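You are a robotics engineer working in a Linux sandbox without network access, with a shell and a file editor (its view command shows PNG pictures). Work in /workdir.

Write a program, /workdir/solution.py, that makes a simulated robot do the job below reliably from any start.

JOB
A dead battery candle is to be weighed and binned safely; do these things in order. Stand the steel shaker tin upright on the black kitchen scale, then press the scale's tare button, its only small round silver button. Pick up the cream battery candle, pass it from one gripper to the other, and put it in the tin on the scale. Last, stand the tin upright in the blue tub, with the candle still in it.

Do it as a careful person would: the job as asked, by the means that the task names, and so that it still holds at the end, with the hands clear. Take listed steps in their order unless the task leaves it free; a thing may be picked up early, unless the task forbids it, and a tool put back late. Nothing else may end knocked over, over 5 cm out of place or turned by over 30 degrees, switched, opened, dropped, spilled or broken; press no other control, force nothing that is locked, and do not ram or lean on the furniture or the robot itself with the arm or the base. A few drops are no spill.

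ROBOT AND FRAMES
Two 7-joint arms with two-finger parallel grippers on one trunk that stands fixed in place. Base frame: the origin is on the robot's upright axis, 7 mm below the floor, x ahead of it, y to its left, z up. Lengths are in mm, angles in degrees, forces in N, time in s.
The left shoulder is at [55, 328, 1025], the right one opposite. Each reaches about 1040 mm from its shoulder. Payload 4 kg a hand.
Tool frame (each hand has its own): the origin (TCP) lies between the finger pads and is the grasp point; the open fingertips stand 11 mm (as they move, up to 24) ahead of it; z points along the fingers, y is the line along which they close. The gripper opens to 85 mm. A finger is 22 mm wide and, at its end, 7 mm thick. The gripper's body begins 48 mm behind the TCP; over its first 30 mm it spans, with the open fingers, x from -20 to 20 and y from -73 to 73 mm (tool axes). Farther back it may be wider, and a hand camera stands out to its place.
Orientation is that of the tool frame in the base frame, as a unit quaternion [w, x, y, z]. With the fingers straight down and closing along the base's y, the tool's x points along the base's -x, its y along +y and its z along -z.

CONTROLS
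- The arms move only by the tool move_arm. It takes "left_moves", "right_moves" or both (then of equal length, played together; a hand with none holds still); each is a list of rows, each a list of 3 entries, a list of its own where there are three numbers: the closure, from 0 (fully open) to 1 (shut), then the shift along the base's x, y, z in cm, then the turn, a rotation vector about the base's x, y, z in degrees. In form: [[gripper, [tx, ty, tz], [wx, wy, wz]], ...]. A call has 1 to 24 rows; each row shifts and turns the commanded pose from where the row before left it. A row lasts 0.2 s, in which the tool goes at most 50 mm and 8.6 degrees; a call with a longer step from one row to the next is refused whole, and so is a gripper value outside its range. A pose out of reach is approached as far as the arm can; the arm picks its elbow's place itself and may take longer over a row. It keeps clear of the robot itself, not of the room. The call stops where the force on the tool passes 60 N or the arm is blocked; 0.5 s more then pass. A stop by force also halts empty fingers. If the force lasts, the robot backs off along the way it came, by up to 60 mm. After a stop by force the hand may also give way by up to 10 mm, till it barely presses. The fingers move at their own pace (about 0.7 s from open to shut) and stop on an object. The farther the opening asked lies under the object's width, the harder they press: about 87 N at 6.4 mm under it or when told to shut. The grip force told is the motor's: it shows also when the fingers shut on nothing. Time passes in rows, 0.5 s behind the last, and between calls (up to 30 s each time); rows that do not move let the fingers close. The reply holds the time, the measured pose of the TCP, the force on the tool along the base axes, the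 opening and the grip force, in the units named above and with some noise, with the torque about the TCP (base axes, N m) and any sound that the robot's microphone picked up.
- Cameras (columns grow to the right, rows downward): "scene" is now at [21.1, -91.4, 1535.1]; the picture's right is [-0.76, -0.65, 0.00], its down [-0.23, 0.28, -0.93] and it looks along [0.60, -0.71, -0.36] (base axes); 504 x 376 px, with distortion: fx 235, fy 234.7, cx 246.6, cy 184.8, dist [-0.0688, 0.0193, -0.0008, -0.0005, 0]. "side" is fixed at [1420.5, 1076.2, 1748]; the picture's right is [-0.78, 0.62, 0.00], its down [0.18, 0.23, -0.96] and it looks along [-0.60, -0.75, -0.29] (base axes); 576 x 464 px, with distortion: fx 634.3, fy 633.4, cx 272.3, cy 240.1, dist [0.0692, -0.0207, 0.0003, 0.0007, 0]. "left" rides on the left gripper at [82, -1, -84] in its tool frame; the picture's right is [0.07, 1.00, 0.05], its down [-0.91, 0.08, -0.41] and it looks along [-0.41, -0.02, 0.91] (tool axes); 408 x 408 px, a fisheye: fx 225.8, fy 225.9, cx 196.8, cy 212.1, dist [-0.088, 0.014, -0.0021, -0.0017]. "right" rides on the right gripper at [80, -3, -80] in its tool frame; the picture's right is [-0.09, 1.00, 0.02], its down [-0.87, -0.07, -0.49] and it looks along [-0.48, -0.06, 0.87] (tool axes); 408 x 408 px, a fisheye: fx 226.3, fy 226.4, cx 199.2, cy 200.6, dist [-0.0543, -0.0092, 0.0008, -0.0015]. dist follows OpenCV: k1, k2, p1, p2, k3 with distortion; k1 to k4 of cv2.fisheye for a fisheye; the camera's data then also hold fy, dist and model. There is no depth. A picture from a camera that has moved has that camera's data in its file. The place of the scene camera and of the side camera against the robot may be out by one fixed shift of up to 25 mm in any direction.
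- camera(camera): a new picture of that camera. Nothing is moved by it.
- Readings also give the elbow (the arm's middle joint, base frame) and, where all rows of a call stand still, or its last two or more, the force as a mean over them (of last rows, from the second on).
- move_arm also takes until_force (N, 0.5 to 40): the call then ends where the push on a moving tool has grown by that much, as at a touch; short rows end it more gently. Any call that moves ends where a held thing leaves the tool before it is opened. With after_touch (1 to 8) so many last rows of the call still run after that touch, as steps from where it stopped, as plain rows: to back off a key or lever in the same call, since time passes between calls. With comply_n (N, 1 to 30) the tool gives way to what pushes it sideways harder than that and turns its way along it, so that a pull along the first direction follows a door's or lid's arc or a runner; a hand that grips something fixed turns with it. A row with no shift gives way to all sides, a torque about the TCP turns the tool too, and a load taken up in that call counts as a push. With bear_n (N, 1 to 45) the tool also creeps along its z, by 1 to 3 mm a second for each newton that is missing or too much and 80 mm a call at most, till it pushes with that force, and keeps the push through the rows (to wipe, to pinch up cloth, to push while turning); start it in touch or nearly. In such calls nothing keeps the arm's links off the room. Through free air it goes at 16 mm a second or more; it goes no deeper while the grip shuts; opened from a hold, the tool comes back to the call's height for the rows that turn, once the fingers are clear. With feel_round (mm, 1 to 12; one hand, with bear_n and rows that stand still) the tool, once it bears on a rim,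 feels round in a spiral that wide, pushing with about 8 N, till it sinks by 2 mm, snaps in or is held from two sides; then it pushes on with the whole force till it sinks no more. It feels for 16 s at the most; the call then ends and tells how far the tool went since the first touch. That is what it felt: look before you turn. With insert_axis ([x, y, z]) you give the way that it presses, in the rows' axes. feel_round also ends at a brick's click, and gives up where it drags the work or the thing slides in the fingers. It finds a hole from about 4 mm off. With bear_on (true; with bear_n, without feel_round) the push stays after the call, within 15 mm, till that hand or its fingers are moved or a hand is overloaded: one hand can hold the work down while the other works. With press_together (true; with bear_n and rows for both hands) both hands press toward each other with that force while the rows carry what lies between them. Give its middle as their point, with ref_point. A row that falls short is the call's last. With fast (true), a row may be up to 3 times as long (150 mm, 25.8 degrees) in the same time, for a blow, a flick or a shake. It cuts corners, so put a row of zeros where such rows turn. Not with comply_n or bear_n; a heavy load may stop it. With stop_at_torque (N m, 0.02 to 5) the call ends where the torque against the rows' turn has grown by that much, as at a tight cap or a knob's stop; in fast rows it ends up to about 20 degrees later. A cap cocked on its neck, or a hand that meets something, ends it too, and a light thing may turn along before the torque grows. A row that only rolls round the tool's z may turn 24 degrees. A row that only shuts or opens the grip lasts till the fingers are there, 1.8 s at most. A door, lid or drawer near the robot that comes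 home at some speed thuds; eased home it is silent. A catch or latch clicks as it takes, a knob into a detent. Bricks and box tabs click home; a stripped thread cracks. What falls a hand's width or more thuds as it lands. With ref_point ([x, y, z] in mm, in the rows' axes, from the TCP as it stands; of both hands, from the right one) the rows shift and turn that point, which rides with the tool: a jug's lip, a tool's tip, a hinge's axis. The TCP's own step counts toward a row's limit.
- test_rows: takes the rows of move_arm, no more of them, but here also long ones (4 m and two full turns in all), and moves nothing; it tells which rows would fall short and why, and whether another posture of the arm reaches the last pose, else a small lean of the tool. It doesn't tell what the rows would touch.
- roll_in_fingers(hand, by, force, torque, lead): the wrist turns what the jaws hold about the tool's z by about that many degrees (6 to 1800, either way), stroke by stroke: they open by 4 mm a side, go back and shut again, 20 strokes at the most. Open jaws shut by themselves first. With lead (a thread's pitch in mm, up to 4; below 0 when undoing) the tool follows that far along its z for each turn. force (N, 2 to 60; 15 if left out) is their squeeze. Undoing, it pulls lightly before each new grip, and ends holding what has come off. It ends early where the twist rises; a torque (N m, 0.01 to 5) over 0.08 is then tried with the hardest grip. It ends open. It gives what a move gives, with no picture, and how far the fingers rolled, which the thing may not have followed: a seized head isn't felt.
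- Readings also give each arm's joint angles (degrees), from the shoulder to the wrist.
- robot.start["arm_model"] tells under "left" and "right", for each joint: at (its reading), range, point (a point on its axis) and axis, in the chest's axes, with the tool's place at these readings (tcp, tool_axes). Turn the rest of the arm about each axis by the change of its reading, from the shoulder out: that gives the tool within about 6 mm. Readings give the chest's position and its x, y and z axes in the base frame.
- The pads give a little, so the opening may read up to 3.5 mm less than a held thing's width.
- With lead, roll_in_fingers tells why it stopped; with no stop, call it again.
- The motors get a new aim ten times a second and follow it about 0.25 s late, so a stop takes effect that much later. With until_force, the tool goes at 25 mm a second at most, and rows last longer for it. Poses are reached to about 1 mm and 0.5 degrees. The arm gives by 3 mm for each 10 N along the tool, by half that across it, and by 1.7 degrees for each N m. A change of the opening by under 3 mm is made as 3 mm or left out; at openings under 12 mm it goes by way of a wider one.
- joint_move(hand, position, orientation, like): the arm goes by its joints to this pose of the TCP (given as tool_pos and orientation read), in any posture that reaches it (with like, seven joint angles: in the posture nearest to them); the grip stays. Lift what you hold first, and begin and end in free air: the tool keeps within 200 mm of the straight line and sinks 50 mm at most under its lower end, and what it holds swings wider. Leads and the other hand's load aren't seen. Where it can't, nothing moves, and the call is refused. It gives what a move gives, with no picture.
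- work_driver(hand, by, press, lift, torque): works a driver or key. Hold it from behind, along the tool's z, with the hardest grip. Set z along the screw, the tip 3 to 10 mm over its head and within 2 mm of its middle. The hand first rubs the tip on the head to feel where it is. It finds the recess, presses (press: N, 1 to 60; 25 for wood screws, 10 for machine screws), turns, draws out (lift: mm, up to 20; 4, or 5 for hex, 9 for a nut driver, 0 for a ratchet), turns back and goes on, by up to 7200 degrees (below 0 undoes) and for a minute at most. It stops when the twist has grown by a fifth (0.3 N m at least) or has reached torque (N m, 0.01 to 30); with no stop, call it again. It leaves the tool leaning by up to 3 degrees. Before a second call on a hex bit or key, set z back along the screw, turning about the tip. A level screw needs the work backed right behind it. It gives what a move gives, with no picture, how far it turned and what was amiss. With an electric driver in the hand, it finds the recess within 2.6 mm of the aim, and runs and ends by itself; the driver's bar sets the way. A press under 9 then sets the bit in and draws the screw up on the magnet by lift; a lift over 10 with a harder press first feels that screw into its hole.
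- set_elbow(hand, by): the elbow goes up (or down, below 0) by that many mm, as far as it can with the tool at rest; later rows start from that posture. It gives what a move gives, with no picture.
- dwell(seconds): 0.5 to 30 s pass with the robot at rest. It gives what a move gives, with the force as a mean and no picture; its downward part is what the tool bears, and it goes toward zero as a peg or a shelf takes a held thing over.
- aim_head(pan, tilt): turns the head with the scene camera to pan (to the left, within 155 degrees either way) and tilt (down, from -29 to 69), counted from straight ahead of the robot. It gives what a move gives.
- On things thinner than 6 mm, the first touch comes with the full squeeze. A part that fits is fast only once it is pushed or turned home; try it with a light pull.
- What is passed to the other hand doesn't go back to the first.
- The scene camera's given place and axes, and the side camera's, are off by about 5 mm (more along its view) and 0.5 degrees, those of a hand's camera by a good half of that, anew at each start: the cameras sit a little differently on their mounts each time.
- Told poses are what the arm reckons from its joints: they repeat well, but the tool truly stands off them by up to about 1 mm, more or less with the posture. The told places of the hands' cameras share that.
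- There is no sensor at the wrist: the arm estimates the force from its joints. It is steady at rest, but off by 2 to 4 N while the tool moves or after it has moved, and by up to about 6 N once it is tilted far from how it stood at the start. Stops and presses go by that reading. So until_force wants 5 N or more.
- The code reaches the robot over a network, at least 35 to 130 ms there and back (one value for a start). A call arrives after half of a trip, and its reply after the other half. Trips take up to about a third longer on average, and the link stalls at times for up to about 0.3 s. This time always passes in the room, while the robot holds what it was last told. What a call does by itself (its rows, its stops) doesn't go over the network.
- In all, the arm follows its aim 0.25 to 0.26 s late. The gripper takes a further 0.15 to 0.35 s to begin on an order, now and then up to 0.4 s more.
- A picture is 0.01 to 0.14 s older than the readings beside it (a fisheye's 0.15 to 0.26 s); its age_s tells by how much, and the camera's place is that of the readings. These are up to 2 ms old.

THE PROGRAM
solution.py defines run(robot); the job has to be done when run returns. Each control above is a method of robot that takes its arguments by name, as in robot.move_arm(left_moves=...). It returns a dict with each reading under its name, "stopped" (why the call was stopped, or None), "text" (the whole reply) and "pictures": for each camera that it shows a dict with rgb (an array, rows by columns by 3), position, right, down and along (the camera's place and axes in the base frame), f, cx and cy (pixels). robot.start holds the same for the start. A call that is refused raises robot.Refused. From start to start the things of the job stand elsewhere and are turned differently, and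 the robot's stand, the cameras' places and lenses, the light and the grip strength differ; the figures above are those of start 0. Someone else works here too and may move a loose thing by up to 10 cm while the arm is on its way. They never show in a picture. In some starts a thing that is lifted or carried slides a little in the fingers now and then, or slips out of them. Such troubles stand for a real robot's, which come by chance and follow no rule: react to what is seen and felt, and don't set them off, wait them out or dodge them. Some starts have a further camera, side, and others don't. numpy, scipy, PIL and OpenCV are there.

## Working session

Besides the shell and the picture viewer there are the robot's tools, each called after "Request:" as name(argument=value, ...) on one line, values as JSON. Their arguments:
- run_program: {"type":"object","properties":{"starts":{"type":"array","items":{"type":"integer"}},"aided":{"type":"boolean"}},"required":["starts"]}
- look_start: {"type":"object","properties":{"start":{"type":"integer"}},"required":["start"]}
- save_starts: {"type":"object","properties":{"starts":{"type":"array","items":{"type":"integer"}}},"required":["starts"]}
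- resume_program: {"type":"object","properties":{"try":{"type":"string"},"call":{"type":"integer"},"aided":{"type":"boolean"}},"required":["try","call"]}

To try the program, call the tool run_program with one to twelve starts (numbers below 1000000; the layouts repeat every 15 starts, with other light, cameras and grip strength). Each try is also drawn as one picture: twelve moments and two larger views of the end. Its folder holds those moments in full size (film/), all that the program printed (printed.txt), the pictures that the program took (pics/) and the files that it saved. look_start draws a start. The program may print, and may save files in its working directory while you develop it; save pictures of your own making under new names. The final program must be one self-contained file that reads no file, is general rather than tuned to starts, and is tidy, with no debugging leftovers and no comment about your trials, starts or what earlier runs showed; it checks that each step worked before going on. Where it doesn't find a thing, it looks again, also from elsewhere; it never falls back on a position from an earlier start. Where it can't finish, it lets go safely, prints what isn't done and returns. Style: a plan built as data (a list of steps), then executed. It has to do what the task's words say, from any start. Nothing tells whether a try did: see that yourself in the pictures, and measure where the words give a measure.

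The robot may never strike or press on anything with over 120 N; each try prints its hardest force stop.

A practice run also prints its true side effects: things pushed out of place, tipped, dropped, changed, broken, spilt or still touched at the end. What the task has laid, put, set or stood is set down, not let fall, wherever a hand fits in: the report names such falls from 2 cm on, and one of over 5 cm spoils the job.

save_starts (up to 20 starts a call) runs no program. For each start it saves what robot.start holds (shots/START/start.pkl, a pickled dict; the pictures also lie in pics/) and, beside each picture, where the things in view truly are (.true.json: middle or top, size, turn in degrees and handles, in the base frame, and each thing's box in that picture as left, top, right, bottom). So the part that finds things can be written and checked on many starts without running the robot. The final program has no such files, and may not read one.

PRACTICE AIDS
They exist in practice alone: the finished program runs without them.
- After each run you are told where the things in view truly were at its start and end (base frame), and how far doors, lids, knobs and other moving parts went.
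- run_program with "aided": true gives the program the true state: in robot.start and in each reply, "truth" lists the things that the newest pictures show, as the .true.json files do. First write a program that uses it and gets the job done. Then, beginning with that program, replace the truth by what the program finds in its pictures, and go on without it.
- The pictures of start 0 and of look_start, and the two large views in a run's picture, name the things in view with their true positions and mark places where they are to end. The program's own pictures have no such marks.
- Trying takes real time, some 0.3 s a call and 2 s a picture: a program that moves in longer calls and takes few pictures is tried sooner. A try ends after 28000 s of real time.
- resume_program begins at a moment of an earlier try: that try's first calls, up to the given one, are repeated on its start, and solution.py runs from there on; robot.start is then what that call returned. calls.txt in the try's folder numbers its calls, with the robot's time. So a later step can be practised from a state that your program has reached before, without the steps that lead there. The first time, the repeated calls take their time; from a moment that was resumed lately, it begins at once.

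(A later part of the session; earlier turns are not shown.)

```bash
cd /workdir; cat dev/p3_robot.py
```

```text
# ----------------------------------------------------------------------------------------- arms

UPPER_ARM, FOREARM, WRIST = 420.8, 314.4, 309.5
STRETCH = 726                                # longest comfortable way from the shoulder to the wrist
WIDE = 85                                    # the gripper's full opening
EYE = np.array([82.0, 0.0, -82.0])           # about where a hand's camera sits, in tool axes
HAND_BALLS = np.array([[0, 0, -10, 25], [0, 50, -65, 25], [0, -50, -65, 25], [82, 0, -90, 35],
                       *([0, 0, z, 50] for z in range(-110, -320, -50))], float)


class Trouble(Exception):
    """Something didn't go as meant; the step may be tried again."""


def toe(opening):
    """The lowest corner of the fingers of a dipped hand, in tool axes."""
    return np.array([-11.0, 0.0, fingertip(opening)])


class Arm:
    """One arm with its gripper and its camera."""

    def __init__(self, cell, hand):
        self.cell, self.hand, self.side = cell, hand, 1 if hand == "left" else -1
        self.shoulder = np.array(cell.reading["chest position"], float) + [60, 330 * self.side, 0]
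        self.closure = 0.0
        self.mount_error = None
        self.held = None      # the thing in the fingers
        self.foot = None      # where its foot is, in tool axes
        self.refuge = None    # where that foot can be set down, and the tool axes that keep the thing upright

    @property
    def position(self):
        return np.array(self.cell.reading[self.hand + "_tool_pos"], float)

    @property
    def axes(self):
        return Rotation.from_quat(np.roll(self.cell.reading[self.hand + "_orientation"], -1)).as_matrix()

    @property
    def opening(self):
        return float(np.clip(self.cell.reading[self.hand + "_opening"], 0, WIDE))

    def bearing(self, place):
        return float(yaw_of(place[:2] - self.shoulder[:2]))

    def stretch(self, position, axes):
        return float(np.linalg.norm(position - WRIST * axes[:, 2] - self.shoulder))

    def steepest(self, place, point, most):
        """The steepest pitch, up to most, at which a point of the tool reaches a place head-on."""
        for pitch in range(int(most), -1, -1):
            axes = tool_axes(self.bearing(place), pitch)
            if self.stretch(place - axes @ point, axes) < STRETCH:
                return pitch
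        raise Trouble(f"{np.round(place)} is out of the {self.hand} arm's reach")

    def posture(self, position, axes):
        """Joint angles that reach a pose with the elbow up."""
        wrist = position - WRIST * axes[:, 2] - self.shoulder
        span = np.clip(np.linalg.norm(wrist), 200, UPPER_ARM + FOREARM - 1)
        spread = np.arccos((UPPER_ARM ** 2 + span ** 2 - FOREARM ** 2) / (2 * UPPER_ARM * span))
        lean = np.degrees(np.arccos(wrist[2] / np.linalg.norm(wrist)) - spread)
        bend = np.degrees(np.arccos((span ** 2 - UPPER_ARM ** 2 - FOREARM ** 2) / (2 * UPPER_ARM * FOREARM)))
        forearm = Rotation.from_euler("ZY", [yaw_of(wrist), lean + bend], degrees=True).as_matrix()
        hand = forearm.T @ axes * [-1, -1, 1]
        twist = (yaw_of(hand[:, 2]) + 90) % 180 - 90 if abs(hand[1, 2]) > 0.05 else 0.0
        flex = np.degrees(np.arctan2(hand[:, 2] @ heading(twist), hand[2, 2]))
        roll = np.degrees(np.arctan2(hand[1, 0] - hand[0, 1], hand[0, 0] + hand[1, 1])) - twist
        angles = -self.side * yaw_of(wrist), lean, 0, bend, self.side * twist, flex, self.side * roll
        return [float(angle) for angle in angles]

    def travel(self, position, axes):
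        """Go through free air by the joints, into the elbow-up posture."""
        self.cell.call("joint_move", hand=self.hand, position=position.tolist(), like=self.posture(position, axes),
                       orientation=np.roll(Rotation.from_matrix(axes).as_quat(), 1).tolist())

    def glide(self, position, axes, stride, **options):
        """Go straight toward a pose in rows of at most stride; gives the last reply."""
        shift, turn = position - self.position, Rotation.from_matrix(axes @ self.axes.T).as_rotvec(degrees=True)
        count = int(max(np.linalg.norm(shift) / stride, np.linalg.norm(turn) / min(8, stride / 4))) + 1
        row = [self.closure, (shift / count / 10).tolist(), (turn / count).tolist()]
        for done in range(0, count, 24):
            reply = self.cell.call("move_arm", **{self.hand + "_moves": [row] * min(24, count - done)}, **options)
            if self.held and self.opening < self.held.RADIUS:
                lost = self.part_with(self.position + self.axes @ self.foot)
                raise Trouble(f"the {lost.name} has left the {self.hand} hand")
            if reply["stopped"]:
                break
        return reply

    def move(self, position, axes=None, stride=25, **options):
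        """Go straight to a pose and check that the tool is there."""
        axes = self.axes if axes is None else axes
        for _ in range(3):
            stopped = self.glide(position, axes, stride, **options)["stopped"]
            if stopped:
                raise Trouble(f"the {self.hand} arm was stopped: {stopped}")
            self.cell.settle()
            error = np.linalg.norm(self.position - position)
            if error < 1.5:
                return
        if error > 5:
            raise Trouble(f"the {self.hand} arm stays {error:.0f} mm short of its aim")

    def grip(self, opening):
        self.closure = float(np.clip(1 - opening / WIDE, 0, 1))
        self.cell.call("move_arm", **{self.hand + "_moves": [[self.closure, [0, 0, 0], [0, 0, 0]]] * 2})
        self.cell.settle()

    def clasp(self, thing, pose, widths):
        """Shut the fingers on a thing and check that they stop at its width."""
        self.grip(0)
        if not widths[0] * pose[3] < self.opening < widths[1] * pose[3]:
            found = self.opening
            self.grip(widths[1] * pose[3] + 10)
            raise Trouble(f"the {self.hand} hand shut to {found:.0f} mm, which isn't the {thing.name}")
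        self.held, self.foot = thing, (pose[:3] - self.position) @ self.axes * [1, 0, 1]
        self.refuge = pose[:3].copy(), self.axes

    def carry(self, place, axes=None, stride=20, **options):
        """Bring the foot of the held thing to a place."""
        axes = self.axes if axes is None else axes
        self.move(place - axes @ self.foot, axes, stride, **options)

    def set_down(self, place, axes):
        """Lower the held thing until it is borne, and check that this is at the height expected."""
        self.carry(place + 14 * UP, axes, stride=8, until_force=9)
        touched = self.glide(place - 30 * UP - axes @ self.foot, axes, 2, until_force=7)["stopped"]
        above = (self.position + self.axes @ self.foot - place)[2]
        if not touched or abs(above) > 11:
            raise Trouble(f"the {self.held.name} is not borne at the height expected, but {above:+.0f} mm from it")
        self.glide(self.position + UP, axes, 2)

    def part_with(self, place):
        """Note that the held thing is now at about this place."""
        thing, self.held = self.held, None
        self.cell.poses[thing][:3] = place
        return thing

    def rise(self):
        """Draw the empty hand back and up, to where it clears the things on the counter."""
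        lack = self.cell.hover - self.position[2]
        if lack > 10:
            self.move(self.position - 55 * self.axes[:, 2] + 5 * UP, stride=15)
            self.move(np.append(self.position[:2], max(self.cell.hover, self.position[2])), stride=45)

    def blockers(self):
        """Convex clouds of points that cover the gripper and a tin in it."""
        parts = gripper_parts(self.opening)
        if self.held is TIN:
            upright, size = self.refuge[1], self.cell.size
            rings = circle(TIN.FOOT_RADIUS + 3, 0, 12)[0], circle(TIN.RADIUS + 4, TIN.HEIGHT, 24)[0]
            parts.append(self.foot + size * np.vstack(rings) @ upright)
        return [self.position + part @ self.axes.T for part in parts]

    def look(self, subject=None, masked=True):
        """A picture from this hand's camera, with both grippers masked out unless told otherwise."""
        self.cell.settle()
        picture = self.cell.robot.camera(camera=self.hand)["pictures"][self.hand]
        if self.mount_error is None and self.opening > WIDE - 1:
            self.mount_error = mount_error(picture, self.position, self.axes)
        shift = 0.0 if self.mount_error is None else self.axes @ self.mount_error
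        blockers = self.cell.left.blockers() + self.cell.right.blockers() if masked else ()
        return View(picture, shift, blockers, subject)

    def inspect(self, subject, aside, back):
        """Take the camera to a place short of the subject and to one side of it, and look."""
        yaw = self.bearing(subject)
        eye = subject - back * heading(yaw) + aside * heading(yaw + 90)
        eye[2] = self.cell.hover + np.linalg.norm(EYE)
        dip = np.degrees(np.arctan2(eye[2] - subject[2], back))
        axes = tool_axes(self.bearing(eye), self.steepest(eye, EYE, np.clip(dip - 16, 15, 55)))
        self.rise()
        self.travel(eye - axes @ EYE, axes)
        return self.look(subject)

    def stand_back(self, yaw, radius=520, height=None):
        """Hold the empty hand high and near the trunk, with its camera on the counter."""
        height = self.cell.counter + 300 if height is None else height
        self.travel(np.append((self.shoulder + radius * heading(yaw))[:2], height), tool_axes(yaw, 36))


# ---------------------------------------------------------------------------- what the robot knows

# Rounds of pictures, each as (hand, yaw from the head's, distance from the shoulder).
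SURVEYS = (
    (("right", -20, 520), ("left", -15, 520), ("right", 8, 520)),
    (("right", 28, 540), ("left", 8, 540), ("right", -5, 560)),
    (("right", -45, 480), ("left", -35, 500), ("left", 35, 480), ("right", 15, 400)),
    (("left", 65, 480), ("right", 50, 450), ("right", -75, 480), ("left", 0, 400)),
)


class Cell:
    """The robot, and where it has last seen each thing."""

    def __init__(self, robot):
        self.robot, self.reading, self.at_rest = robot, robot.start, True
        self.left, self.right = Arm(self, "left"), Arm(self, "right")
        self.facing = robot.start["head pan, tilt"][0]
        self.poses = {}
        self.counter = self.edge = None
        self.size = 1.0

    def call(self, control, **arguments):
        self.reading, self.at_rest = getattr(self.robot, control)(**arguments), control == "dwell"
        return self.reading

    def settle(self):
        """Pictures are older than the readings beside them, so both are taken at rest."""
        if not self.at_rest:
            self.call("dwell", seconds=0.5)

    @property
    def hover(self):
        """The height of a TCP whose hand clears the tin on the scale."""
        return self.counter + (SCALE.HEIGHT + TIN.HEIGHT) * self.size + 50

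    def depth(self, places):
        """How far places lie behind the counter's near edge."""
        return places[..., :2] @ self.edge[0][:2] - self.edge[1]

    def seat(self, base):
        """Where a thing stands in the middle of the scale's pan or of the tub's floor."""
        return spot(self.poses[base], base.SEAT)

    def tin_stands_on(self, base):
        pose = self.poses[base]
        offset = self.poses[TIN][:3] - self.seat(base)
        across = np.abs([offset @ heading(pose[4]), offset @ heading(pose[4] + 90)])
        return abs(offset[2]) < 7 and bool((across < pose[3] * np.array(base.SEAT_HALF)).all())

    def tin_clearance(self, position, axes):
        """The gap between the tin and a hand in the given pose."""
        offsets = position + HAND_BALLS[:, :3] @ axes.T - spot(self.poses[TIN], TIN.HEIGHT * UP)
        beside = np.maximum(np.hypot(offsets[:, 0], offsets[:, 1]) - TIN.RADIUS * self.size, 0)
        return float((np.hypot(beside, np.maximum(offsets[:, 2], 0)) - HAND_BALLS[:, 3]).min())

    def survey(self, stations):
        """Pictures from the hands, held high above anything that stands on a counter."""
        views = []
        for hand, turn, radius in stations:
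            arm = getattr(self, hand)
            height = arm.shoulder[2] + 355 if self.counter is None else None
            try:
                arm.stand_back(self.facing + turn, radius, height)
            except self.robot.Refused:
                continue
            if arm.opening < WIDE - 1:
                arm.grip(WIDE)
            views.append(arm.look())
        return views

    def within_reach(self, spacing):
        places = places_about(np.zeros(2), 1400, spacing)
        nearest = np.min([np.hypot(*(places - arm.shoulder[:2]).T) for arm in (self.left, self.right)], 0)
        return places[(nearest > 350) & (nearest < 1080) & (places @ heading(self.facing)[:2] > 0)]

    def supports(self, thing):
        """The heights at which a thing may stand."""
        levels = [0] if thing in (TUB, SCALE) else [0, SCALE.HEIGHT]
        return self.counter + self.size * np.array(levels, float)

    def seek(self, thing, views, radius=None):
        """Search pictures for a thing, about its last place or everywhere, and note where it is."""
        if radius is None:
            places, guesses = self.within_reach(1.4 * thing.spacing), []
        else:
            places, guesses = places_about(self.poses[thing], radius, thing.spacing), [self.poses[thing]]
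        pose, quality = search(thing, views, places, self.supports(thing), self.size, 3, guesses)
        support = min(self.supports(thing), key=lambda height: abs(height - pose[2]))
        found = quality > thing.least and abs(support - pose[2]) < 12
        log('seek', thing, pose, quality, found)  #DEV
        if found:
            self.poses[thing] = fit(thing, views, np.r_[pose[:2], support, pose[3:]], [3, 3, 0, 0, 1], rounds=8)[0]
        return found

    def locate(self, thing, arm):
        """Measure a thing from nearby. If it isn't there, look from elsewhere, and then over the whole counter."""
        for stations in SURVEYS[:3]:
            views, subject = [], spot(np.r_[self.poses[thing][:2], self.counter, self.poses[thing][3:]], thing.focus)
            short = max(0, level_distance(subject, arm.shoulder) - 900)
            for aside, back in ((-100, 150), (100, 150), (0, 240)):
                views.append(arm.inspect(subject, aside, back + short))
                if len(views) > 1 and self.seek(thing, views, 170):
                    return views
            if self.seek(thing, views + self.survey(stations)):
                print(f"The {thing.name} is found again.")
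        raise Trouble(f"the {thing.name} is not to be seen standing anywhere")

    def confirm(self, thing, *views, tolerance=10):
        """Check that a thing is still at its place, and refine that place."""
        known = self.poses[thing]
        pose, _ = fit(thing, views, known, [4, 4, 0, 0, 1], slack=2.0, rounds=4)
        pose, quality = fit(thing, views, pose, [2, 2, 0, 0, 1], rounds=8)
        log('confirm', thing, pose, quality, level_distance(pose, known))  #DEV
        if quality < thing.least or level_distance(pose, known) > tolerance:
            raise Trouble(f"the {thing.name} is no longer seen where it was")
        self.poses[thing] = pose
        return pose

    def gauge(self, arm, *views):
        """Measure the thing in a hand anew, since it may have slid in the fingers."""
        thing, foot = arm.held, arm.position + arm.axes @ arm.foot
        pose, quality = search(thing, views, foot[None, :2], foot[2] + np.arange(-30, 4), self.size, 1)
        log('gauge', thing, pose, quality, pose[:3] - foot)  #DEV
        if quality < thing.least or level_distance(pose, foot) > 14:
            raise Trouble(f"the {thing.name} doesn't sit as it should in the {arm.hand} hand")
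        arm.foot = (pose[:3] - arm.position) @ arm.axes * [1, 0, 1]
        return pose
```

```bash
cd /workdir; cat dev/p4_steps.py; cat dev/p9_dev.py; cat dev/build.sh
```

```text
# ---------------------------------------------------------------------------------------- steps

def find_things(cell):
    """Find the tub, which tells the counter's height, then the other things and the counter's edge."""
    views, cell.poses, cell.counter = [], {}, None
    for stations in SURVEYS:
        views += cell.survey(stations)
        if cell.counter is None:
            find_counter(cell, views)
        elif all([cell.seek(thing, views) for thing in find_scale(cell, views)] or [False]):
            cell.edge = front_edge(views, np.array([pose[:2] for pose in cell.poses.values()]), cell.counter)
            return
    missing = [thing.name for thing in (TUB, SCALE, TIN, CANDLE) if thing not in cell.poses]
    raise Trouble("not found: " + ", ".join(missing))


def find_counter(cell, views):
    views = views + [View(cell.robot.camera(camera="scene")["pictures"]["scene"])]
    pose, _ = search(TUB, views, cell.within_reach(30), np.arange(650, 1250, 30), 1.0, doubt=15)
    pose, quality = fit(TUB, views, pose, [10, 10, 10, 0.03, 2])
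    log('counter', TUB, pose, quality, '')  #DEV
    if quality > TUB.least:
        cell.counter, cell.size = pose[2:4]


def find_scale(cell, views):
    """The scale's sharp marks give the counter's height and the size of things; gives what is left to find."""
    pose, quality = search(SCALE, views, cell.within_reach(10), cell.counter + np.array([-12, 12]), cell.size, 8)
    log('scale0', SCALE, pose, quality, '')  #DEV
    if quality < 0.8 * SCALE.least:
        return ()
    near = [cell.right.inspect(spot(pose, SCALE.focus), aside, 130) for aside in (130, -130)]
    pose, quality = fit(SCALE, views + 2 * near, pose, [3, 3, 4, 0.015, 1])
    log('scale1', SCALE, pose, quality, '')  #DEV
    if quality < SCALE.least:
        return ()
    views += near
    cell.poses[SCALE], (cell.counter, cell.size) = pose, pose[2:4]
    return TUB, TIN, CANDLE


def reach_for(cell, arm, thing, axes, foot, gaps):
    """Bring the open fingers round a thing in stages, checking at each that it is still there.

    foot is where the thing's foot is to end up, in tool axes; gaps are the ways left at each stage.
    """
    away = 0.4 * UP - heading(yaw_of(axes[:, 2]))
    start = cell.poses[thing][:3] - axes @ foot + (gaps[0] + 15) * away
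    arm.rise()
    arm.travel(np.append(start[:2], cell.hover), axes)
    for gap in gaps:
        pose = cell.poses[thing]
        arm.move(pose[:3] - axes @ foot + gap * away, axes, **({} if gap else {"stride": 5, "until_force": 12}))
        cell.confirm(thing, arm.look(spot(pose, thing.focus), masked=False))
    arm.move(cell.poses[thing][:3] - axes @ foot, axes, stride=5)


def stand_tin(cell, base, wall):
    """Stand the tin on the scale or in the tub; wall is how high it has to be lifted to get there."""
    arm, watcher = cell.right, cell.left
    watcher.rise()
    watcher.stand_back(watcher.bearing(cell.poses[SCALE]))
    cell.locate(base, arm)
    cell.locate(TIN, arm)
    if cell.tin_stands_on(base):
        return

    def goal():
        seat = cell.seat(base)
        nearer = np.interp(level_distance(seat, arm.shoulder), [800, 950], [0, 24])
        return seat - nearer * heading(arm.bearing(seat))

    tin, grasp = cell.poses[TIN][:3], 0.66 * TIN.HEIGHT * cell.size * UP
    clear = cell.counter + wall * cell.size + 22
    pitch = min(arm.steepest(np.append(place[:2], clear + 8) + grasp, np.zeros(3), 27) for place in (tin, goal()))
    axes = tool_axes(arm.bearing(tin), pitch)
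    reach_for(cell, arm, TIN, axes, -grasp @ axes, (80, 45, 0))
    arm.clasp(TIN, cell.poses[TIN], (62, 79))
    arm.carry(np.append(cell.poses[TIN][:2], clear), stride=10)
    cell.gauge(arm, arm.look(arm.position, masked=False))

    halfway = np.append((cell.poses[TIN][:2] + goal()[:2]) / 2, clear)
    halfway -= max(0, cell.depth(halfway) - FREE_DEPTH) * cell.edge[0]
    axes = tool_axes(arm.bearing(goal()), pitch)
    arm.carry(halfway, tool_axes(arm.bearing(halfway), pitch))
    arm.carry(np.append(goal()[:2], clear), axes)
    place = goal()
    cell.gauge(arm, arm.look(arm.position, masked=False))
    watcher.look()  #DEV
    arm.set_down(place, axes)
    arm.part_with(place)
    arm.grip(WIDE)
    cell.locate(TIN, arm)
    if not cell.tin_stands_on(base):
        raise Trouble(f"the tin doesn't stand as it should on the {base.name}")


def press_tare(cell):
    """Press the tare button with the shut fingertips, harder each time until it clicks."""
    arm, point = cell.right, toe(0) - [0, 0, 1.5]
    cell.locate(SCALE, arm)
    button = spot(cell.poses[SCALE], SCALE.BUTTON)

    def merit(option):
        axes = tool_axes(arm.bearing(button) + option[0], option[1])
        position = button - axes @ point
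        beyond = max(0, arm.stretch(position + 25 * UP, axes) - STRETCH)
        return min(cell.tin_clearance(position, axes), 25) - 10 * beyond - 0.2 * abs(option[0]) + 0.2 * option[1]

    turn, pitch = max(grid(range(-30, 31, 10), range(22, 51, 4)), key=merit)
    axes, ahead = tool_axes(arm.bearing(button) + turn, pitch), heading(arm.bearing(button) + turn)
    start = button - axes @ point - 45 * ahead + 35 * UP
    arm.travel(np.append((start - 30 * ahead)[:2], cell.hover), tool_axes(arm.bearing(start), min(pitch, 25)))
    arm.grip(0)
    for force in (12, 22, 36):
        arm.move(start, axes)
        above = spot(cell.confirm(SCALE, arm.look()), SCALE.BUTTON) - axes @ point + 14 * UP
        arm.move(above, axes)
        clicked = "click" in arm.glide(above - 40 * UP, axes, 2, until_force=force)["text"]
        arm.move(above, axes)
        if clicked:
            break
    arm.move(start, axes)
    cell.call("dwell", seconds=2)
    arm.look()  #DEV
    arm.rise()
    arm.grip(WIDE)
    if not clicked:
        raise Trouble("the tare button didn't click")


def candle_grasp(cell, arm, place):
    """Tool axes for a grasp low on the candle's side, and where the candle's foot then is in them."""
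    yaw = arm.bearing(place)
    axes = tool_axes(yaw, LOW_PITCH)
    return axes, toe(2 * CANDLE.RADIUS * cell.size) - (6.5 * heading(yaw) + 3 * UP) @ axes


def overreach(cell, arm, place):
    """By how much a candle at this place is beyond an arm's reach."""
    axes, foot = candle_grasp(cell, arm, place)
    return arm.stretch(place[:3] - axes @ foot, axes) - STRETCH


def nudge_candle(cell):
    """Slide the candle into the left arm's reach with the inside of one open finger of the right hand."""
    arm, options = cell.right, []
    cell.locate(CANDLE, arm)
    candle = cell.poses[CANDLE][:3]
    for turn, pitch, way in grid(range(0, 61, 10), [27, 35], range(20, 141, 5)):
        yaw = arm.bearing(candle) + turn
        axes, end = tool_axes(yaw, pitch), candle + way * heading(yaw + 90)
        foot = toe(WIDE) - (8 * heading(yaw) + 5 * UP) @ axes
        stretch = max(arm.stretch(place - axes @ foot, axes) for place in (candle, end))
        if cell.depth(end) > 38 and stretch < STRETCH and cell.tin_clearance(candle - axes @ foot, axes) > 35:
            cost = 5 * max(overreach(cell, cell.left, end), -15) + way + 0.7 * turn - 0.1 * pitch
            options.append((cost, axes, foot, way))
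    if not options:
        raise Trouble("the candle can't be brought into the left arm's reach")
    _, axes, foot, way = min(options, key=lambda option: option[0])
    reach_for(cell, arm, CANDLE, axes, foot, (65, 30, 0))
    play = WIDE / 2 - CANDLE.RADIUS * cell.size
    cell.poses[CANDLE][:3] -= way * axes[:, 1]
    arm.move(arm.position - (way + play) * axes[:, 1], axes, stride=5, until_force=12)
    arm.move(arm.position + play * axes[:, 1], axes)
    arm.rise()
    cell.locate(CANDLE, arm)
    arm.stand_back(arm.bearing(cell.poses[SCALE]))


def take_candle(cell, arm):
    axes, foot = candle_grasp(cell, arm, cell.poses[CANDLE])
    reach_for(cell, arm, CANDLE, axes, foot, (65, 30, 0))
    arm.clasp(CANDLE, cell.poses[CANDLE], (34, 45))
    arm.carry(cell.poses[CANDLE][:3] + 20 * UP - 5 * heading(yaw_of(axes[:, 2])), stride=10)


def meeting_place(cell, foot, right_pitch):
    """Where both hands reach the candle at right angles, low over the counter; with the left hand's yaw."""
    left, right, options = cell.left, cell.right, []
    candle, scale = cell.poses[CANDLE], placed(cell.poses[SCALE][None], SCALE.marks)[0]
    places = places_about(candle, 420, 15)
    places = np.column_stack([places, np.full(len(places), cell.counter + 30)])
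    depth = cell.depth(places)
    from_scale = np.linalg.norm(places[:, None, :2] - scale[:, :2], axis=2).min(1)
    costs = (0.1 * np.linalg.norm(places - candle[:3], axis=1) + 2 * np.maximum(60 - depth, 0)
             + 2 * np.maximum(depth - FREE_DEPTH, 0) + np.maximum(60 - from_scale, 0))
    for yaw in np.arange(-110, 10, 4):
        hands = ((left, tool_axes(yaw, LOW_PITCH), foot), (right, tool_axes(yaw + CROSSING, right_pitch), [-40, 0, 45]))
        total = costs.copy()
        for arm, axes, point in hands:
            wrists = places - axes @ point - WRIST * axes[:, 2] - arm.shoulder
            total += 30 * np.maximum(np.linalg.norm(wrists, axis=1) - (STRETCH - 4), 0)
            total += 0.002 * (yaw_of(wrists) - yaw_of(axes[:, 2])) ** 2
        for index in np.argsort(total)[:25]:
            gap = min(cell.tin_clearance(places[index] - axes @ point, axes) for _, axes, point in hands)
            options.append((total[index] + 10 * max(35 - gap, 0), index, yaw))
    _, index, yaw = min(options)
    return places[index], yaw


def pass_candle(cell):
    """The left hand picks the candle up by its foot, and the right hand takes it over by its top."""
    left, right, width = cell.left, cell.right, 2 * CANDLE.RADIUS * cell.size
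    right.rise()
    right.stand_back(right.bearing(cell.poses[SCALE]) - 10)
    cell.locate(CANDLE, left)
    if overreach(cell, left, cell.poses[CANDLE]) > 4:
        left.stand_back(cell.facing + 15)
        nudge_candle(cell)
    take_candle(cell, left)

    rim = spot(cell.poses[TIN], TIN.HEIGHT * UP)
    pitch = np.clip(right.steepest(rim, toe(width), 48) + 12, 40, 48)
    place, yaw = meeting_place(cell, left.foot, pitch)
    start = left.position + left.axes @ left.foot
    left.carry(np.append(start[:2], max(start[2], place[2])) - max(0, cell.depth(start) - FREE_DEPTH) * cell.edge[0])
    left.carry(place, tool_axes(yaw, LOW_PITCH))

    axes, point = tool_axes(yaw + CROSSING, pitch), toe(width) - [0, 0, 3]
    level = (left.position + left.axes @ toe(width))[2] + 34.5 - 0.45 * (pitch - 40)
    near = np.append(place[:2], level) - axes @ point - 45 * axes[:, 2]
    far = np.append(near[:2], cell.hover) - 110 * heading(right.bearing(near - WRIST * axes[:, 2]))
    right.travel(far, axes)
    right.grip(width + 16)
    right.move(near, axes)
    pose = cell.gauge(left, left.look(place, masked=False), right.look(place, masked=False))
    if spot(pose, CANDLE.HEIGHT * UP)[2] - level < 9:
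        raise Trouble("too little of the candle stands out of the left hand")
    right.move(np.append(pose[:2], level) - axes @ point, axes, stride=5, until_force=12)
    right.clasp(CANDLE, pose, (34, 45))
    right.refuge[0][2] = cell.counter
    left.part_with(place)
    left.grip(width + 12)
    left.move(left.position - 70 * left.axes[:, 2], stride=12)
    left.rise()
    left.grip(WIDE)
    left.stand_back(cell.facing + 15)
    if right.opening < CANDLE.RADIUS:
        right.part_with(place)
        raise Trouble("the candle fell as it was passed")


def put_candle_in_tin(cell):
    """Lower the candle into the tin as far as the fingers allow, let go, and look inside."""
    arm, width = cell.right, 2 * CANDLE.RADIUS * cell.size
    rim = spot(cell.poses[TIN], TIN.HEIGHT * UP)
    upright = np.degrees(np.arcsin(-arm.refuge[1][2, 2]))
    yaw = arm.bearing(rim)
    high = tool_axes(yaw, arm.steepest(rim + 22 * UP, arm.foot, upright))
    low = tool_axes(yaw, arm.steepest(rim, toe(width), upright))
    arm.carry(rim + 22 * UP - 120 * heading(yaw - 30), high)
    cell.confirm(TIN, arm.look(rim))
    rim = spot(cell.poses[TIN], TIN.HEIGHT * UP)
    arm.carry(rim + 22 * UP, high)
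    middle = low @ (arm.foot + toe(width)) / 2
    arm.move(np.append((rim - middle)[:2], (rim - low @ toe(width))[2]), low, stride=5, until_force=9)
    arm.part_with(cell.poses[TIN][:3])
    arm.grip(width + 8)
    arm.look()  #DEV
    arm.move(arm.position + 45 * UP - 20 * heading(yaw), high, stride=10)
    arm.grip(WIDE)
    arm.look()  #DEV
    arm.move(arm.position - 80 * heading(yaw))
    arm.look()  #DEV


def clear_hands(cell):
    for arm in (cell.left, cell.right):
        arm.rise()
        arm.stand_back(cell.facing + 10 * arm.side)


def let_go_safely(cell):
    """Set down whatever is held where it was taken, and lift both hands clear of the things."""
    if cell.counter is None:
        return
    for arm in sorted((cell.left, cell.right), key=lambda arm: arm.held is not None):
        try:
            if arm.held:
                place, axes = arm.refuge
                foot = arm.position + arm.axes @ arm.foot
                height = max(foot[2], place[2] + 15)
                if level_distance(foot, place) > 15:
                    height = max(height + 40, cell.counter + TUB.HEIGHT * cell.size + 25)
                    arm.carry(np.append(foot[:2], height))
                arm.carry(np.append(place[:2], height), axes)
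                arm.set_down(place, axes)
                arm.part_with(place)
                arm.grip(WIDE)
            arm.rise()
            arm.grip(WIDE)
        except (Trouble, cell.robot.Refused) as trouble:
            print(f"While letting go: {trouble}")


# ----------------------------------------------------------------------------------------- plan

FREE_DEPTH = 140    # things are carried within this distance of the counter's edge, in front of the clutter
LOW_PITCH = 20      # the flattest a hand can lie with its fingertips at the counter
CROSSING = 93       # the angle between the two hands as the candle is passed

Step = namedtuple("Step", "words action arguments tries")

PLAN = [
    Step("find the things", find_things, (), 2),
    Step("stand the tin on the scale", stand_tin, (SCALE, SCALE.HEIGHT), 5),
    Step("press the tare button", press_tare, (), 3),
    Step("pick up the candle and pass it to the other hand", pass_candle, (), 5),
    Step("put the candle in the tin", put_candle_in_tin, (), 1),
    Step("stand the tin in the blue tub", stand_tin, (TUB, TUB.HEIGHT), 5),
    Step("take the hands clear", clear_hands, (), 2),
]


def attempt(cell, step):
    for _ in range(step.tries):
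        try:
            step.action(cell, *step.arguments)
            return True
        except (Trouble, cell.robot.Refused) as trouble:
            print(f"Trying to {step.words}: {trouble}")
            let_go_safely(cell)
    return False


def run(robot):
    cell = Cell(robot)
    for index, step in enumerate(PLAN):
        if not attempt(cell, step):
            print("Not done: " + "; ".join(left.words for left in PLAN[index:]))
            return
        print("Done:", step.words)


# ---- development wrapper
import pickle, time, traceback, sys, builtins
np.set_printoptions(precision=1, suppress=True, linewidth=170)
_run, _T, _S, _LOG, _OUT = run, {}, [], [], []
def _w(*a): _LOG.append(' '.join(str(x) for x in a))
def print(*a): _w('##', *a); _OUT.append(' '.join(map(str, a)))
def _true(th):
    try:
        sc = _T['kitchen scale']; size = sc['size'][1] / 220
        if th is SCALE:
            x = np.array([*sc['centre'][:2], sc['foot_top_z'][0], size, sc['yaw']]); x[:3] = spot(x, [-1, -86, 0]); return x
        if th is TUB:
            t = _T['blue tub']; return np.array([*t.get('top', t.get('centre'))[:2], sc['foot_top_z'][0], size, t['yaw']])
        t = _T['small shaker tin' if th is TIN else 'battery candle']; return np.array([*t['centre'][:2], t['foot_top_z'][0], size, -t['tilt']])
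    except KeyError: return None
def log(tag, th, pose, q, more):
    t = _true(th); e = pose.copy()
    if t is not None: e = pose - t; e[3] *= 100; e[4] = (e[4] + 90) % 180 - 90
    _w('SEE', tag, th.name, 'pic', len(_S) - 1, pose[:3], 'err', e if t is not None else '', 'q %.2f' % q, np.round(more, 1) if isinstance(more, (float, np.ndarray)) else more)
class _Spy:
    def __init__(s, r): s.r, s.start, s.Refused, s.last = r, r.start, r.Refused, r.start; s.note(r.start)
    def note(s, r):
        for t in r.get('truth') or (): _T[t['name']] = t
    def __getattr__(s, name):
        def f(**k):
            where = '/'.join(f.name for f in traceback.extract_stack()[:-1] if f.filename == _w.__code__.co_filename and f.name not in ('run', 'attempt', 'call', '<module>'))
            try: r = getattr(s.r, name)(**k)
            except s.Refused as e: _w('REFUSED', where, e); raise
            s.note(r); s.n = s.__dict__.get('n', 0) + 1
            if name == 'camera':
                _S.append(dict(tag=where, cam=k['camera'], pic=r['pictures'][k['camera']], truth=r.get('truth', []), read={a: b for a, b in s.last.items() if a not in ('pictures', 'truth', 'text')}))
                _w(s.n, 'PIC', len(_S) - 1, k['camera'], where, ' '.join('%s%s/%s' % (n[-3:], [int(v) for v in _T[n]['centre']], _T[n]['tilt']) for n in ('small shaker tin', 'battery candle', 'kitchen scale') if n in _T))
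            else:
                s.last = r; h = k.get('hand') or ('left' if 'left_moves' in k else 'right')
                extra = [l for l in r['text'].split('\n') if not l.startswith(('left_', 'right_', 'chest', 'head p', 't:', 'left joints', 'right joints'))]
                if name != 'dwell' or 'heard' in r['text']:
                    _w(s.n, where, h[0], r['t'], r[h + '_tool_pos'], 'q', [int(v) for v in r[h + '_joint angles']], 'F', r[h + '_contact_force'], 'op', r[h + '_opening'], r['stopped'] or '', extra or '')
            return r
        return f
def run(robot):
    t0 = time.time(); spy = _Spy(robot)
    try: _run(spy)
    except Exception: print(traceback.format_exc()[-900:])
    pickle.dump(_S, open('shots.pkl', 'wb')); open('log.txt', 'w').write('\n'.join(_LOG) + '\n')
    builtins.print('\n'.join(o for o in _OUT if not o.startswith('Done')), sum(o.startswith('Done') for o in _OUT), 'steps', spy.n, 'calls', len(_S), 'pics', spy.last['t'], 's')
cd /workdir
if [ "$1" = final ]; then cat dev/p[1-4]_*.py | grep -v '#DEV' > solution.py; else cat dev/p[1-4]_*.py dev/p9_dev.py > solution.py; fi
python -c "import solution" && wc -l solution.py; rm -rf __pycache__
```

```bash
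cd /workdir; ls runs | tail -20; for s in 30 32 41; do echo == $s; grep -E 'SEE|##' runs/010_start$s/log.txt | cut -c1-170 | head -50 | tail -32; done
```

```text
008_start13
008_start14
008_start16
008_start17
008_start21
008_start24
009_start12
009_start9
010_start30
010_start31
010_start32
010_start33
010_start34
010_start35
010_start36
010_start37
010_start38
010_start40
010_start41
010_start43
== 30
## Done: press the tare button
SEE seek candle pic 26 [ 684.  -411.3 1078.3] err [-0.   1.7 -0.7  1.1  0. ] q 0.72 True
SEE confirm candle pic 27 [ 684.1 -414.1 1075.2] err [ 0.1 -1.1 -3.8  1.1  0. ] q 0.61 1.7
SEE confirm candle pic 28 [ 684.1 -412.  1075.2] err [ 0.1  1.  -3.8  1.1  0. ] q 0.61 2.2
SEE confirm candle pic 29 [ 686.  -415.4 1075.2] err [ 2.  -2.4 -3.8  1.1  0. ] q 0.62 4.0
SEE gauge candle pic 31 [ 715.4 -412.6 1107.4] err [ 0.4 -0.6 -0.6  1.1  0. ] q 0.68 [-1.   2.7  2.8]
## Done: pick up the candle and pass it to the other hand
SEE confirm tin pic 32 [ 504.2 -761.1 1094.3] err [ 0.2 -3.1 -3.7  1.1  0. ] q 0.63 2.6
## Done: put the candle in the tin
SEE seek blue tub pic 37 [  114.8 -1036.7  1077.5] err [-0.2 -3.7 -1.5  1.1  0.3] q 0.72 True
SEE seek tin pic 39 [ 504.1 -766.8 1097.2] err [ 0.1 -1.8 -0.8  1.1  0. ] q 0.58 True
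SEE confirm tin pic 40 [ 506.2 -768.7 1094.3] err [ 2.2 -3.7 -3.7  1.1  0. ] q 0.61 0.8
SEE confirm tin pic 41 [ 505.4 -767.7 1094.3] err [ 1.4 -2.7 -3.7  1.1  0. ] q 0.60 1.3
SEE confirm tin pic 42 [ 507.5 -768.5 1094.3] err [ 1.5 -1.5 -3.7  1.1  0. ] q 0.35 2.2
## Trying to stand the tin in the blue tub: the tin is no longer seen where it was
SEE seek blue tub pic 44 [  115.3 -1036.8  1077.7] err [ 0.3 -3.8 -1.3  1.1  0.1] q 0.72 True
SEE seek tin pic 46 [ 505.8 -768.3 1097.9] err [-0.2 -1.3 -0.1  1.1  0. ] q 0.54 True
SEE confirm tin pic 47 [ 508.2 -770.7 1094.3] err [ 2.2 -3.7 -3.7  1.1  0. ] q 0.58 1.0
SEE confirm tin pic 48 [ 507.5 -769.4 1094.3] err [ 1.5 -2.4 -3.7  1.1  0. ] q 0.58 1.5
SEE confirm tin pic 49 [ 510.  -771.  1094.3] err [ 2.  -1.  -3.7  1.1  0. ] q 0.34 3.0
## Trying to stand the tin in the blue tub: the tin is no longer seen where it was
SEE seek blue tub pic 51 [  116.5 -1037.1  1077.5] err [ 1.5 -4.1 -1.5  1.1  0.6] q 0.71 True
SEE seek tin pic 53 [ 508.7 -771.  1097.5] err [ 0.7 -1.  -0.5  1.1  0. ] q 0.54 True
SEE confirm tin pic 54 [ 510.8 -773.  1094.3] err [ 2.8 -3.  -3.7  1.1  0. ] q 0.58 0.8
SEE confirm tin pic 55 [ 510.1 -771.8 1094.3] err [ 2.1 -1.8 -3.7  1.1  0. ] q 0.58 1.3
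SEE confirm tin pic 56 [ 512.1 -773.2 1094.3] err [ 2.1 -1.2 -3.7  1.1  0. ] q 0.34 2.4
## Trying to stand the tin in the blue tub: the tin is no longer seen where it was
SEE seek blue tub pic 58 [  115.6 -1036.8  1077.7] err [ 0.6 -3.8 -1.3  1.1  0.2] q 0.72 True
SEE seek tin pic 60 [ 510.8 -773.1 1097.4] err [ 0.8 -1.1 -0.6  1.1  0. ] q 0.55 True
SEE confirm tin pic 61 [ 513.  -775.1 1094.3] err [ 3.  -3.1 -3.7  1.1  0. ] q 0.58 0.8
SEE confirm tin pic 62 [ 512.1 -773.8 1094.3] err [ 2.1 -1.8 -3.7  1.1  0. ] q 0.59 1.5
SEE confirm tin pic 63 [ 514.3 -775.2 1094.3] err [ 2.3 -1.2 -3.7  1.1  0. ] q 0.33 2.6
== 32
## Done: find the things
SEE seek scale pic 10 [ 754.6 -228.3 1037.5] err [-0.   1.9 -0.5 -0.3  0.1] q 0.63 True
SEE seek tin pic 12 [ 782.2 -392.3 1037.9] err [ 1.2  0.7 -0.1 -0.3  0. ] q 0.67 True
SEE confirm tin pic 13 [ 780.3 -393.2 1040.3] err [-0.7 -0.2  2.3 -0.3  0. ] q 0.67 1.0
SEE confirm tin pic 14 [ 780.8 -393.2 1040.3] err [-0.2 -0.2  2.3 -0.3  0. ] q 0.68 0.5
SEE confirm tin pic 15 [ 782.5 -393.6 1040.3] err [ 1.5 -0.6  2.3 -0.3  0. ] q 0.30 1.7
## Trying to stand the tin on the scale: the tin is no longer seen where it was
SEE seek scale pic 17 [ 754.5 -228.4 1037.4] err [-0.1  1.8 -0.6 -0.3 -0. ] q 0.64 True
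SEE seek tin pic 19 [ 782.8 -392.3 1038.4] err [ 1.8  0.7  0.4 -0.3  0. ] q 0.66 True
SEE confirm tin pic 20 [ 780.9 -393.2 1040.3] err [-0.1 -0.2  2.3 -0.3  0. ] q 0.66 1.2
SEE confirm tin pic 21 [ 781.4 -393.3 1040.3] err [ 0.4 -0.3  2.3 -0.3  0. ] q 0.69 0.5
SEE confirm tin pic 22 [ 784.  -393.6 1040.3] err [ 1.  -0.6  2.3 -0.3  0. ] q 0.31 2.6
## Trying to stand the tin on the scale: the tin is no longer seen where it was
SEE seek scale pic 24 [ 754.4 -228.4 1037.7] err [-0.2  1.8 -0.3 -0.3  0. ] q 0.64 True
SEE seek tin pic 26 [ 784.2 -392.4 1038.1] err [ 1.2  0.6  0.1 -0.3  0. ] q 0.67 True
SEE confirm tin pic 27 [ 782.6 -393.2 1040.3] err [-0.4 -0.2  2.3 -0.3  0. ] q 0.66 0.9
SEE confirm tin pic 28 [ 782.9 -393.1 1040.3] err [-0.1 -0.1  2.3 -0.3  0. ] q 0.68 0.3
SEE confirm tin pic 29 [ 785.4 -393.7 1040.3] err [ 1.4  0.3  2.3 -0.3  0. ] q 0.30 2.6
## Trying to stand the tin on the scale: the tin is no longer seen where it was
SEE seek scale pic 31 [ 754.3 -228.3 1037.8] err [-0.3  2.  -0.2 -0.3  0.1] q 0.64 True
SEE seek tin pic 33 [ 785.4 -392.4 1038.5] err [ 1.4  1.6  0.5 -0.3  0. ] q 0.66 True
SEE confirm tin pic 34 [ 783.9 -393.4 1040.3] err [-0.1  0.6  2.3 -0.3  0. ] q 0.67 1.3
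SEE confirm tin pic 35 [ 784.4 -393.3 1040.3] err [ 0.4  0.7  2.3 -0.3  0. ] q 0.69 0.6
SEE confirm tin pic 36 [ 786.5 -393.8 1040.3] err [ 1.5  0.2  2.3 -0.3  0. ] q 0.32 2.1
## Trying to stand the tin on the scale: the tin is no longer seen where it was
SEE seek scale pic 38 [ 754.3 -228.4 1037.8] err [-0.3  1.9 -0.2 -0.3  0.1] q 0.64 True
SEE seek tin pic 40 [ 786.5 -392.4 1038.2] err [ 1.5  1.6  0.2 -0.3  0. ] q 0.67 True
SEE confirm tin pic 41 [ 785.2 -393.2 1040.3] err [ 0.2  0.8  2.3 -0.3  0. ] q 0.67 0.9
SEE confirm tin pic 42 [ 785.3 -393.5 1040.3] err [ 0.3  0.5  2.3 -0.3  0. ] q 0.69 0.3
SEE confirm tin pic 43 [ 787.3 -393.7 1040.3] err [ 1.3  0.3  2.3 -0.3  0. ] q 0.30 2.0
## Trying to stand the tin on the scale: the tin is no longer seen where it was
## Not done: stand the tin on the scale; press the tare button; pick up the candle and pass it to the other hand; put the candle in the tin; stand the tin in the blue tub
== 41
## Done: find the things
SEE seek scale pic 10 [ 763.6 -230.9  953.2] err [ 0.7 -1.  -0.8  0.4  0.4] q 0.62 True
SEE seek tin pic 12 [ 833.3 -435.1  953.6] err [ 1.3 -0.1 -0.4  0.4  0. ] q 0.68 True
SEE confirm tin pic 13 [ 832.2 -435.8  954.5] err [ 0.2 -0.8  0.5  0.4  0. ] q 0.68 0.9
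SEE confirm tin pic 14 [ 831.8 -435.6  954.5] err [-0.2 -0.6  0.5  0.4  0. ] q 0.67 0.4
SEE confirm tin pic 15 [ 832.7 -436.5  954.5] err [ 0.7 -1.5  0.5  0.4  0. ] q 0.29 1.3
## Trying to stand the tin on the scale: the tin is no longer seen where it was
SEE seek scale pic 17 [ 763.8 -230.7  953.1] err [ 0.8 -0.9 -0.9  0.4  0.6] q 0.62 True
SEE seek tin pic 19 [ 833.3 -435.1  953.8] err [ 1.3 -0.1 -0.2  0.4  0. ] q 0.67 True
SEE confirm tin pic 20 [ 832.2 -435.6  954.5] err [ 0.2 -0.6  0.5  0.4  0. ] q 0.69 0.7
SEE confirm tin pic 21 [ 832.2 -435.6  954.5] err [ 0.2 -0.6  0.5  0.4  0. ] q 0.69 0.0
SEE confirm tin pic 22 [ 832.8 -436.5  954.5] err [ 0.8 -1.5  0.5  0.4  0. ] q 0.30 1.0
## Trying to stand the tin on the scale: the tin is no longer seen where it was
SEE seek scale pic 24 [ 763.6 -230.8  953.1] err [ 0.6 -0.9 -0.9  0.4  0.4] q 0.62 True
SEE seek tin pic 26 [ 833.1 -435.1  953.8] err [ 1.1 -0.1 -0.2  0.4  0. ] q 0.67 True
SEE confirm tin pic 27 [ 832.3 -435.7  954.5] err [ 0.3 -0.7  0.5  0.4  0. ] q 0.69 0.8
SEE confirm tin pic 28 [ 832.3 -435.8  954.5] err [ 0.3 -0.8  0.5  0.4  0. ] q 0.69 0.1
SEE confirm tin pic 29 [ 832.8 -436.4  954.5] err [ 0.8 -1.4  0.5  0.4  0. ] q 0.31 0.8
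## Trying to stand the tin on the scale: the tin is no longer seen where it was
SEE seek scale pic 31 [ 763.6 -230.8  953. ] err [ 0.7 -0.9 -1.   0.4  0.5] q 0.61 True
SEE seek tin pic 33 [ 833.5 -435.   953.8] err [ 1.5 -0.  -0.2  0.4  0. ] q 0.68 True
SEE confirm tin pic 34 [ 832.4 -435.5  954.5] err [ 0.4 -0.5  0.5  0.4  0. ] q 0.68 0.7
SEE confirm tin pic 35 [ 832.1 -435.6  954.5] err [ 0.1 -0.6  0.5  0.4  0. ] q 0.68 0.3
SEE confirm tin pic 36 [ 832.7 -436.5  954.5] err [ 0.7 -1.5  0.5  0.4  0. ] q 0.32 1.1
## Trying to stand the tin on the scale: the tin is no longer seen where it was
SEE seek scale pic 38 [ 763.8 -230.7  952.8] err [ 0.8 -0.8 -1.2  0.4  0.6] q 0.61 True
SEE seek tin pic 40 [ 833.3 -435.5  953.7] err [ 1.3 -0.5 -0.3  0.4  0. ] q 0.67 True
SEE confirm tin pic 41 [ 831.8 -435.8  954.5] err [-0.2 -0.8  0.5  0.4  0. ] q 0.68 1.0
SEE confirm tin pic 42 [ 831.8 -435.7  954.5] err [-0.2 -0.7  0.5  0.4  0. ] q 0.68 0.1
SEE confirm tin pic 43 [ 832.9 -436.4  954.5] err [ 0.9 -1.4  0.5  0.4  0. ] q 0.31 1.2
## Trying to stand the tin on the scale: the tin is no longer seen where it was
## Not done: stand the tin on the scale; press the tare button; pick up the candle and pass it to the other hand; put the candle in the tin; stand the tin in the blue tub
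```

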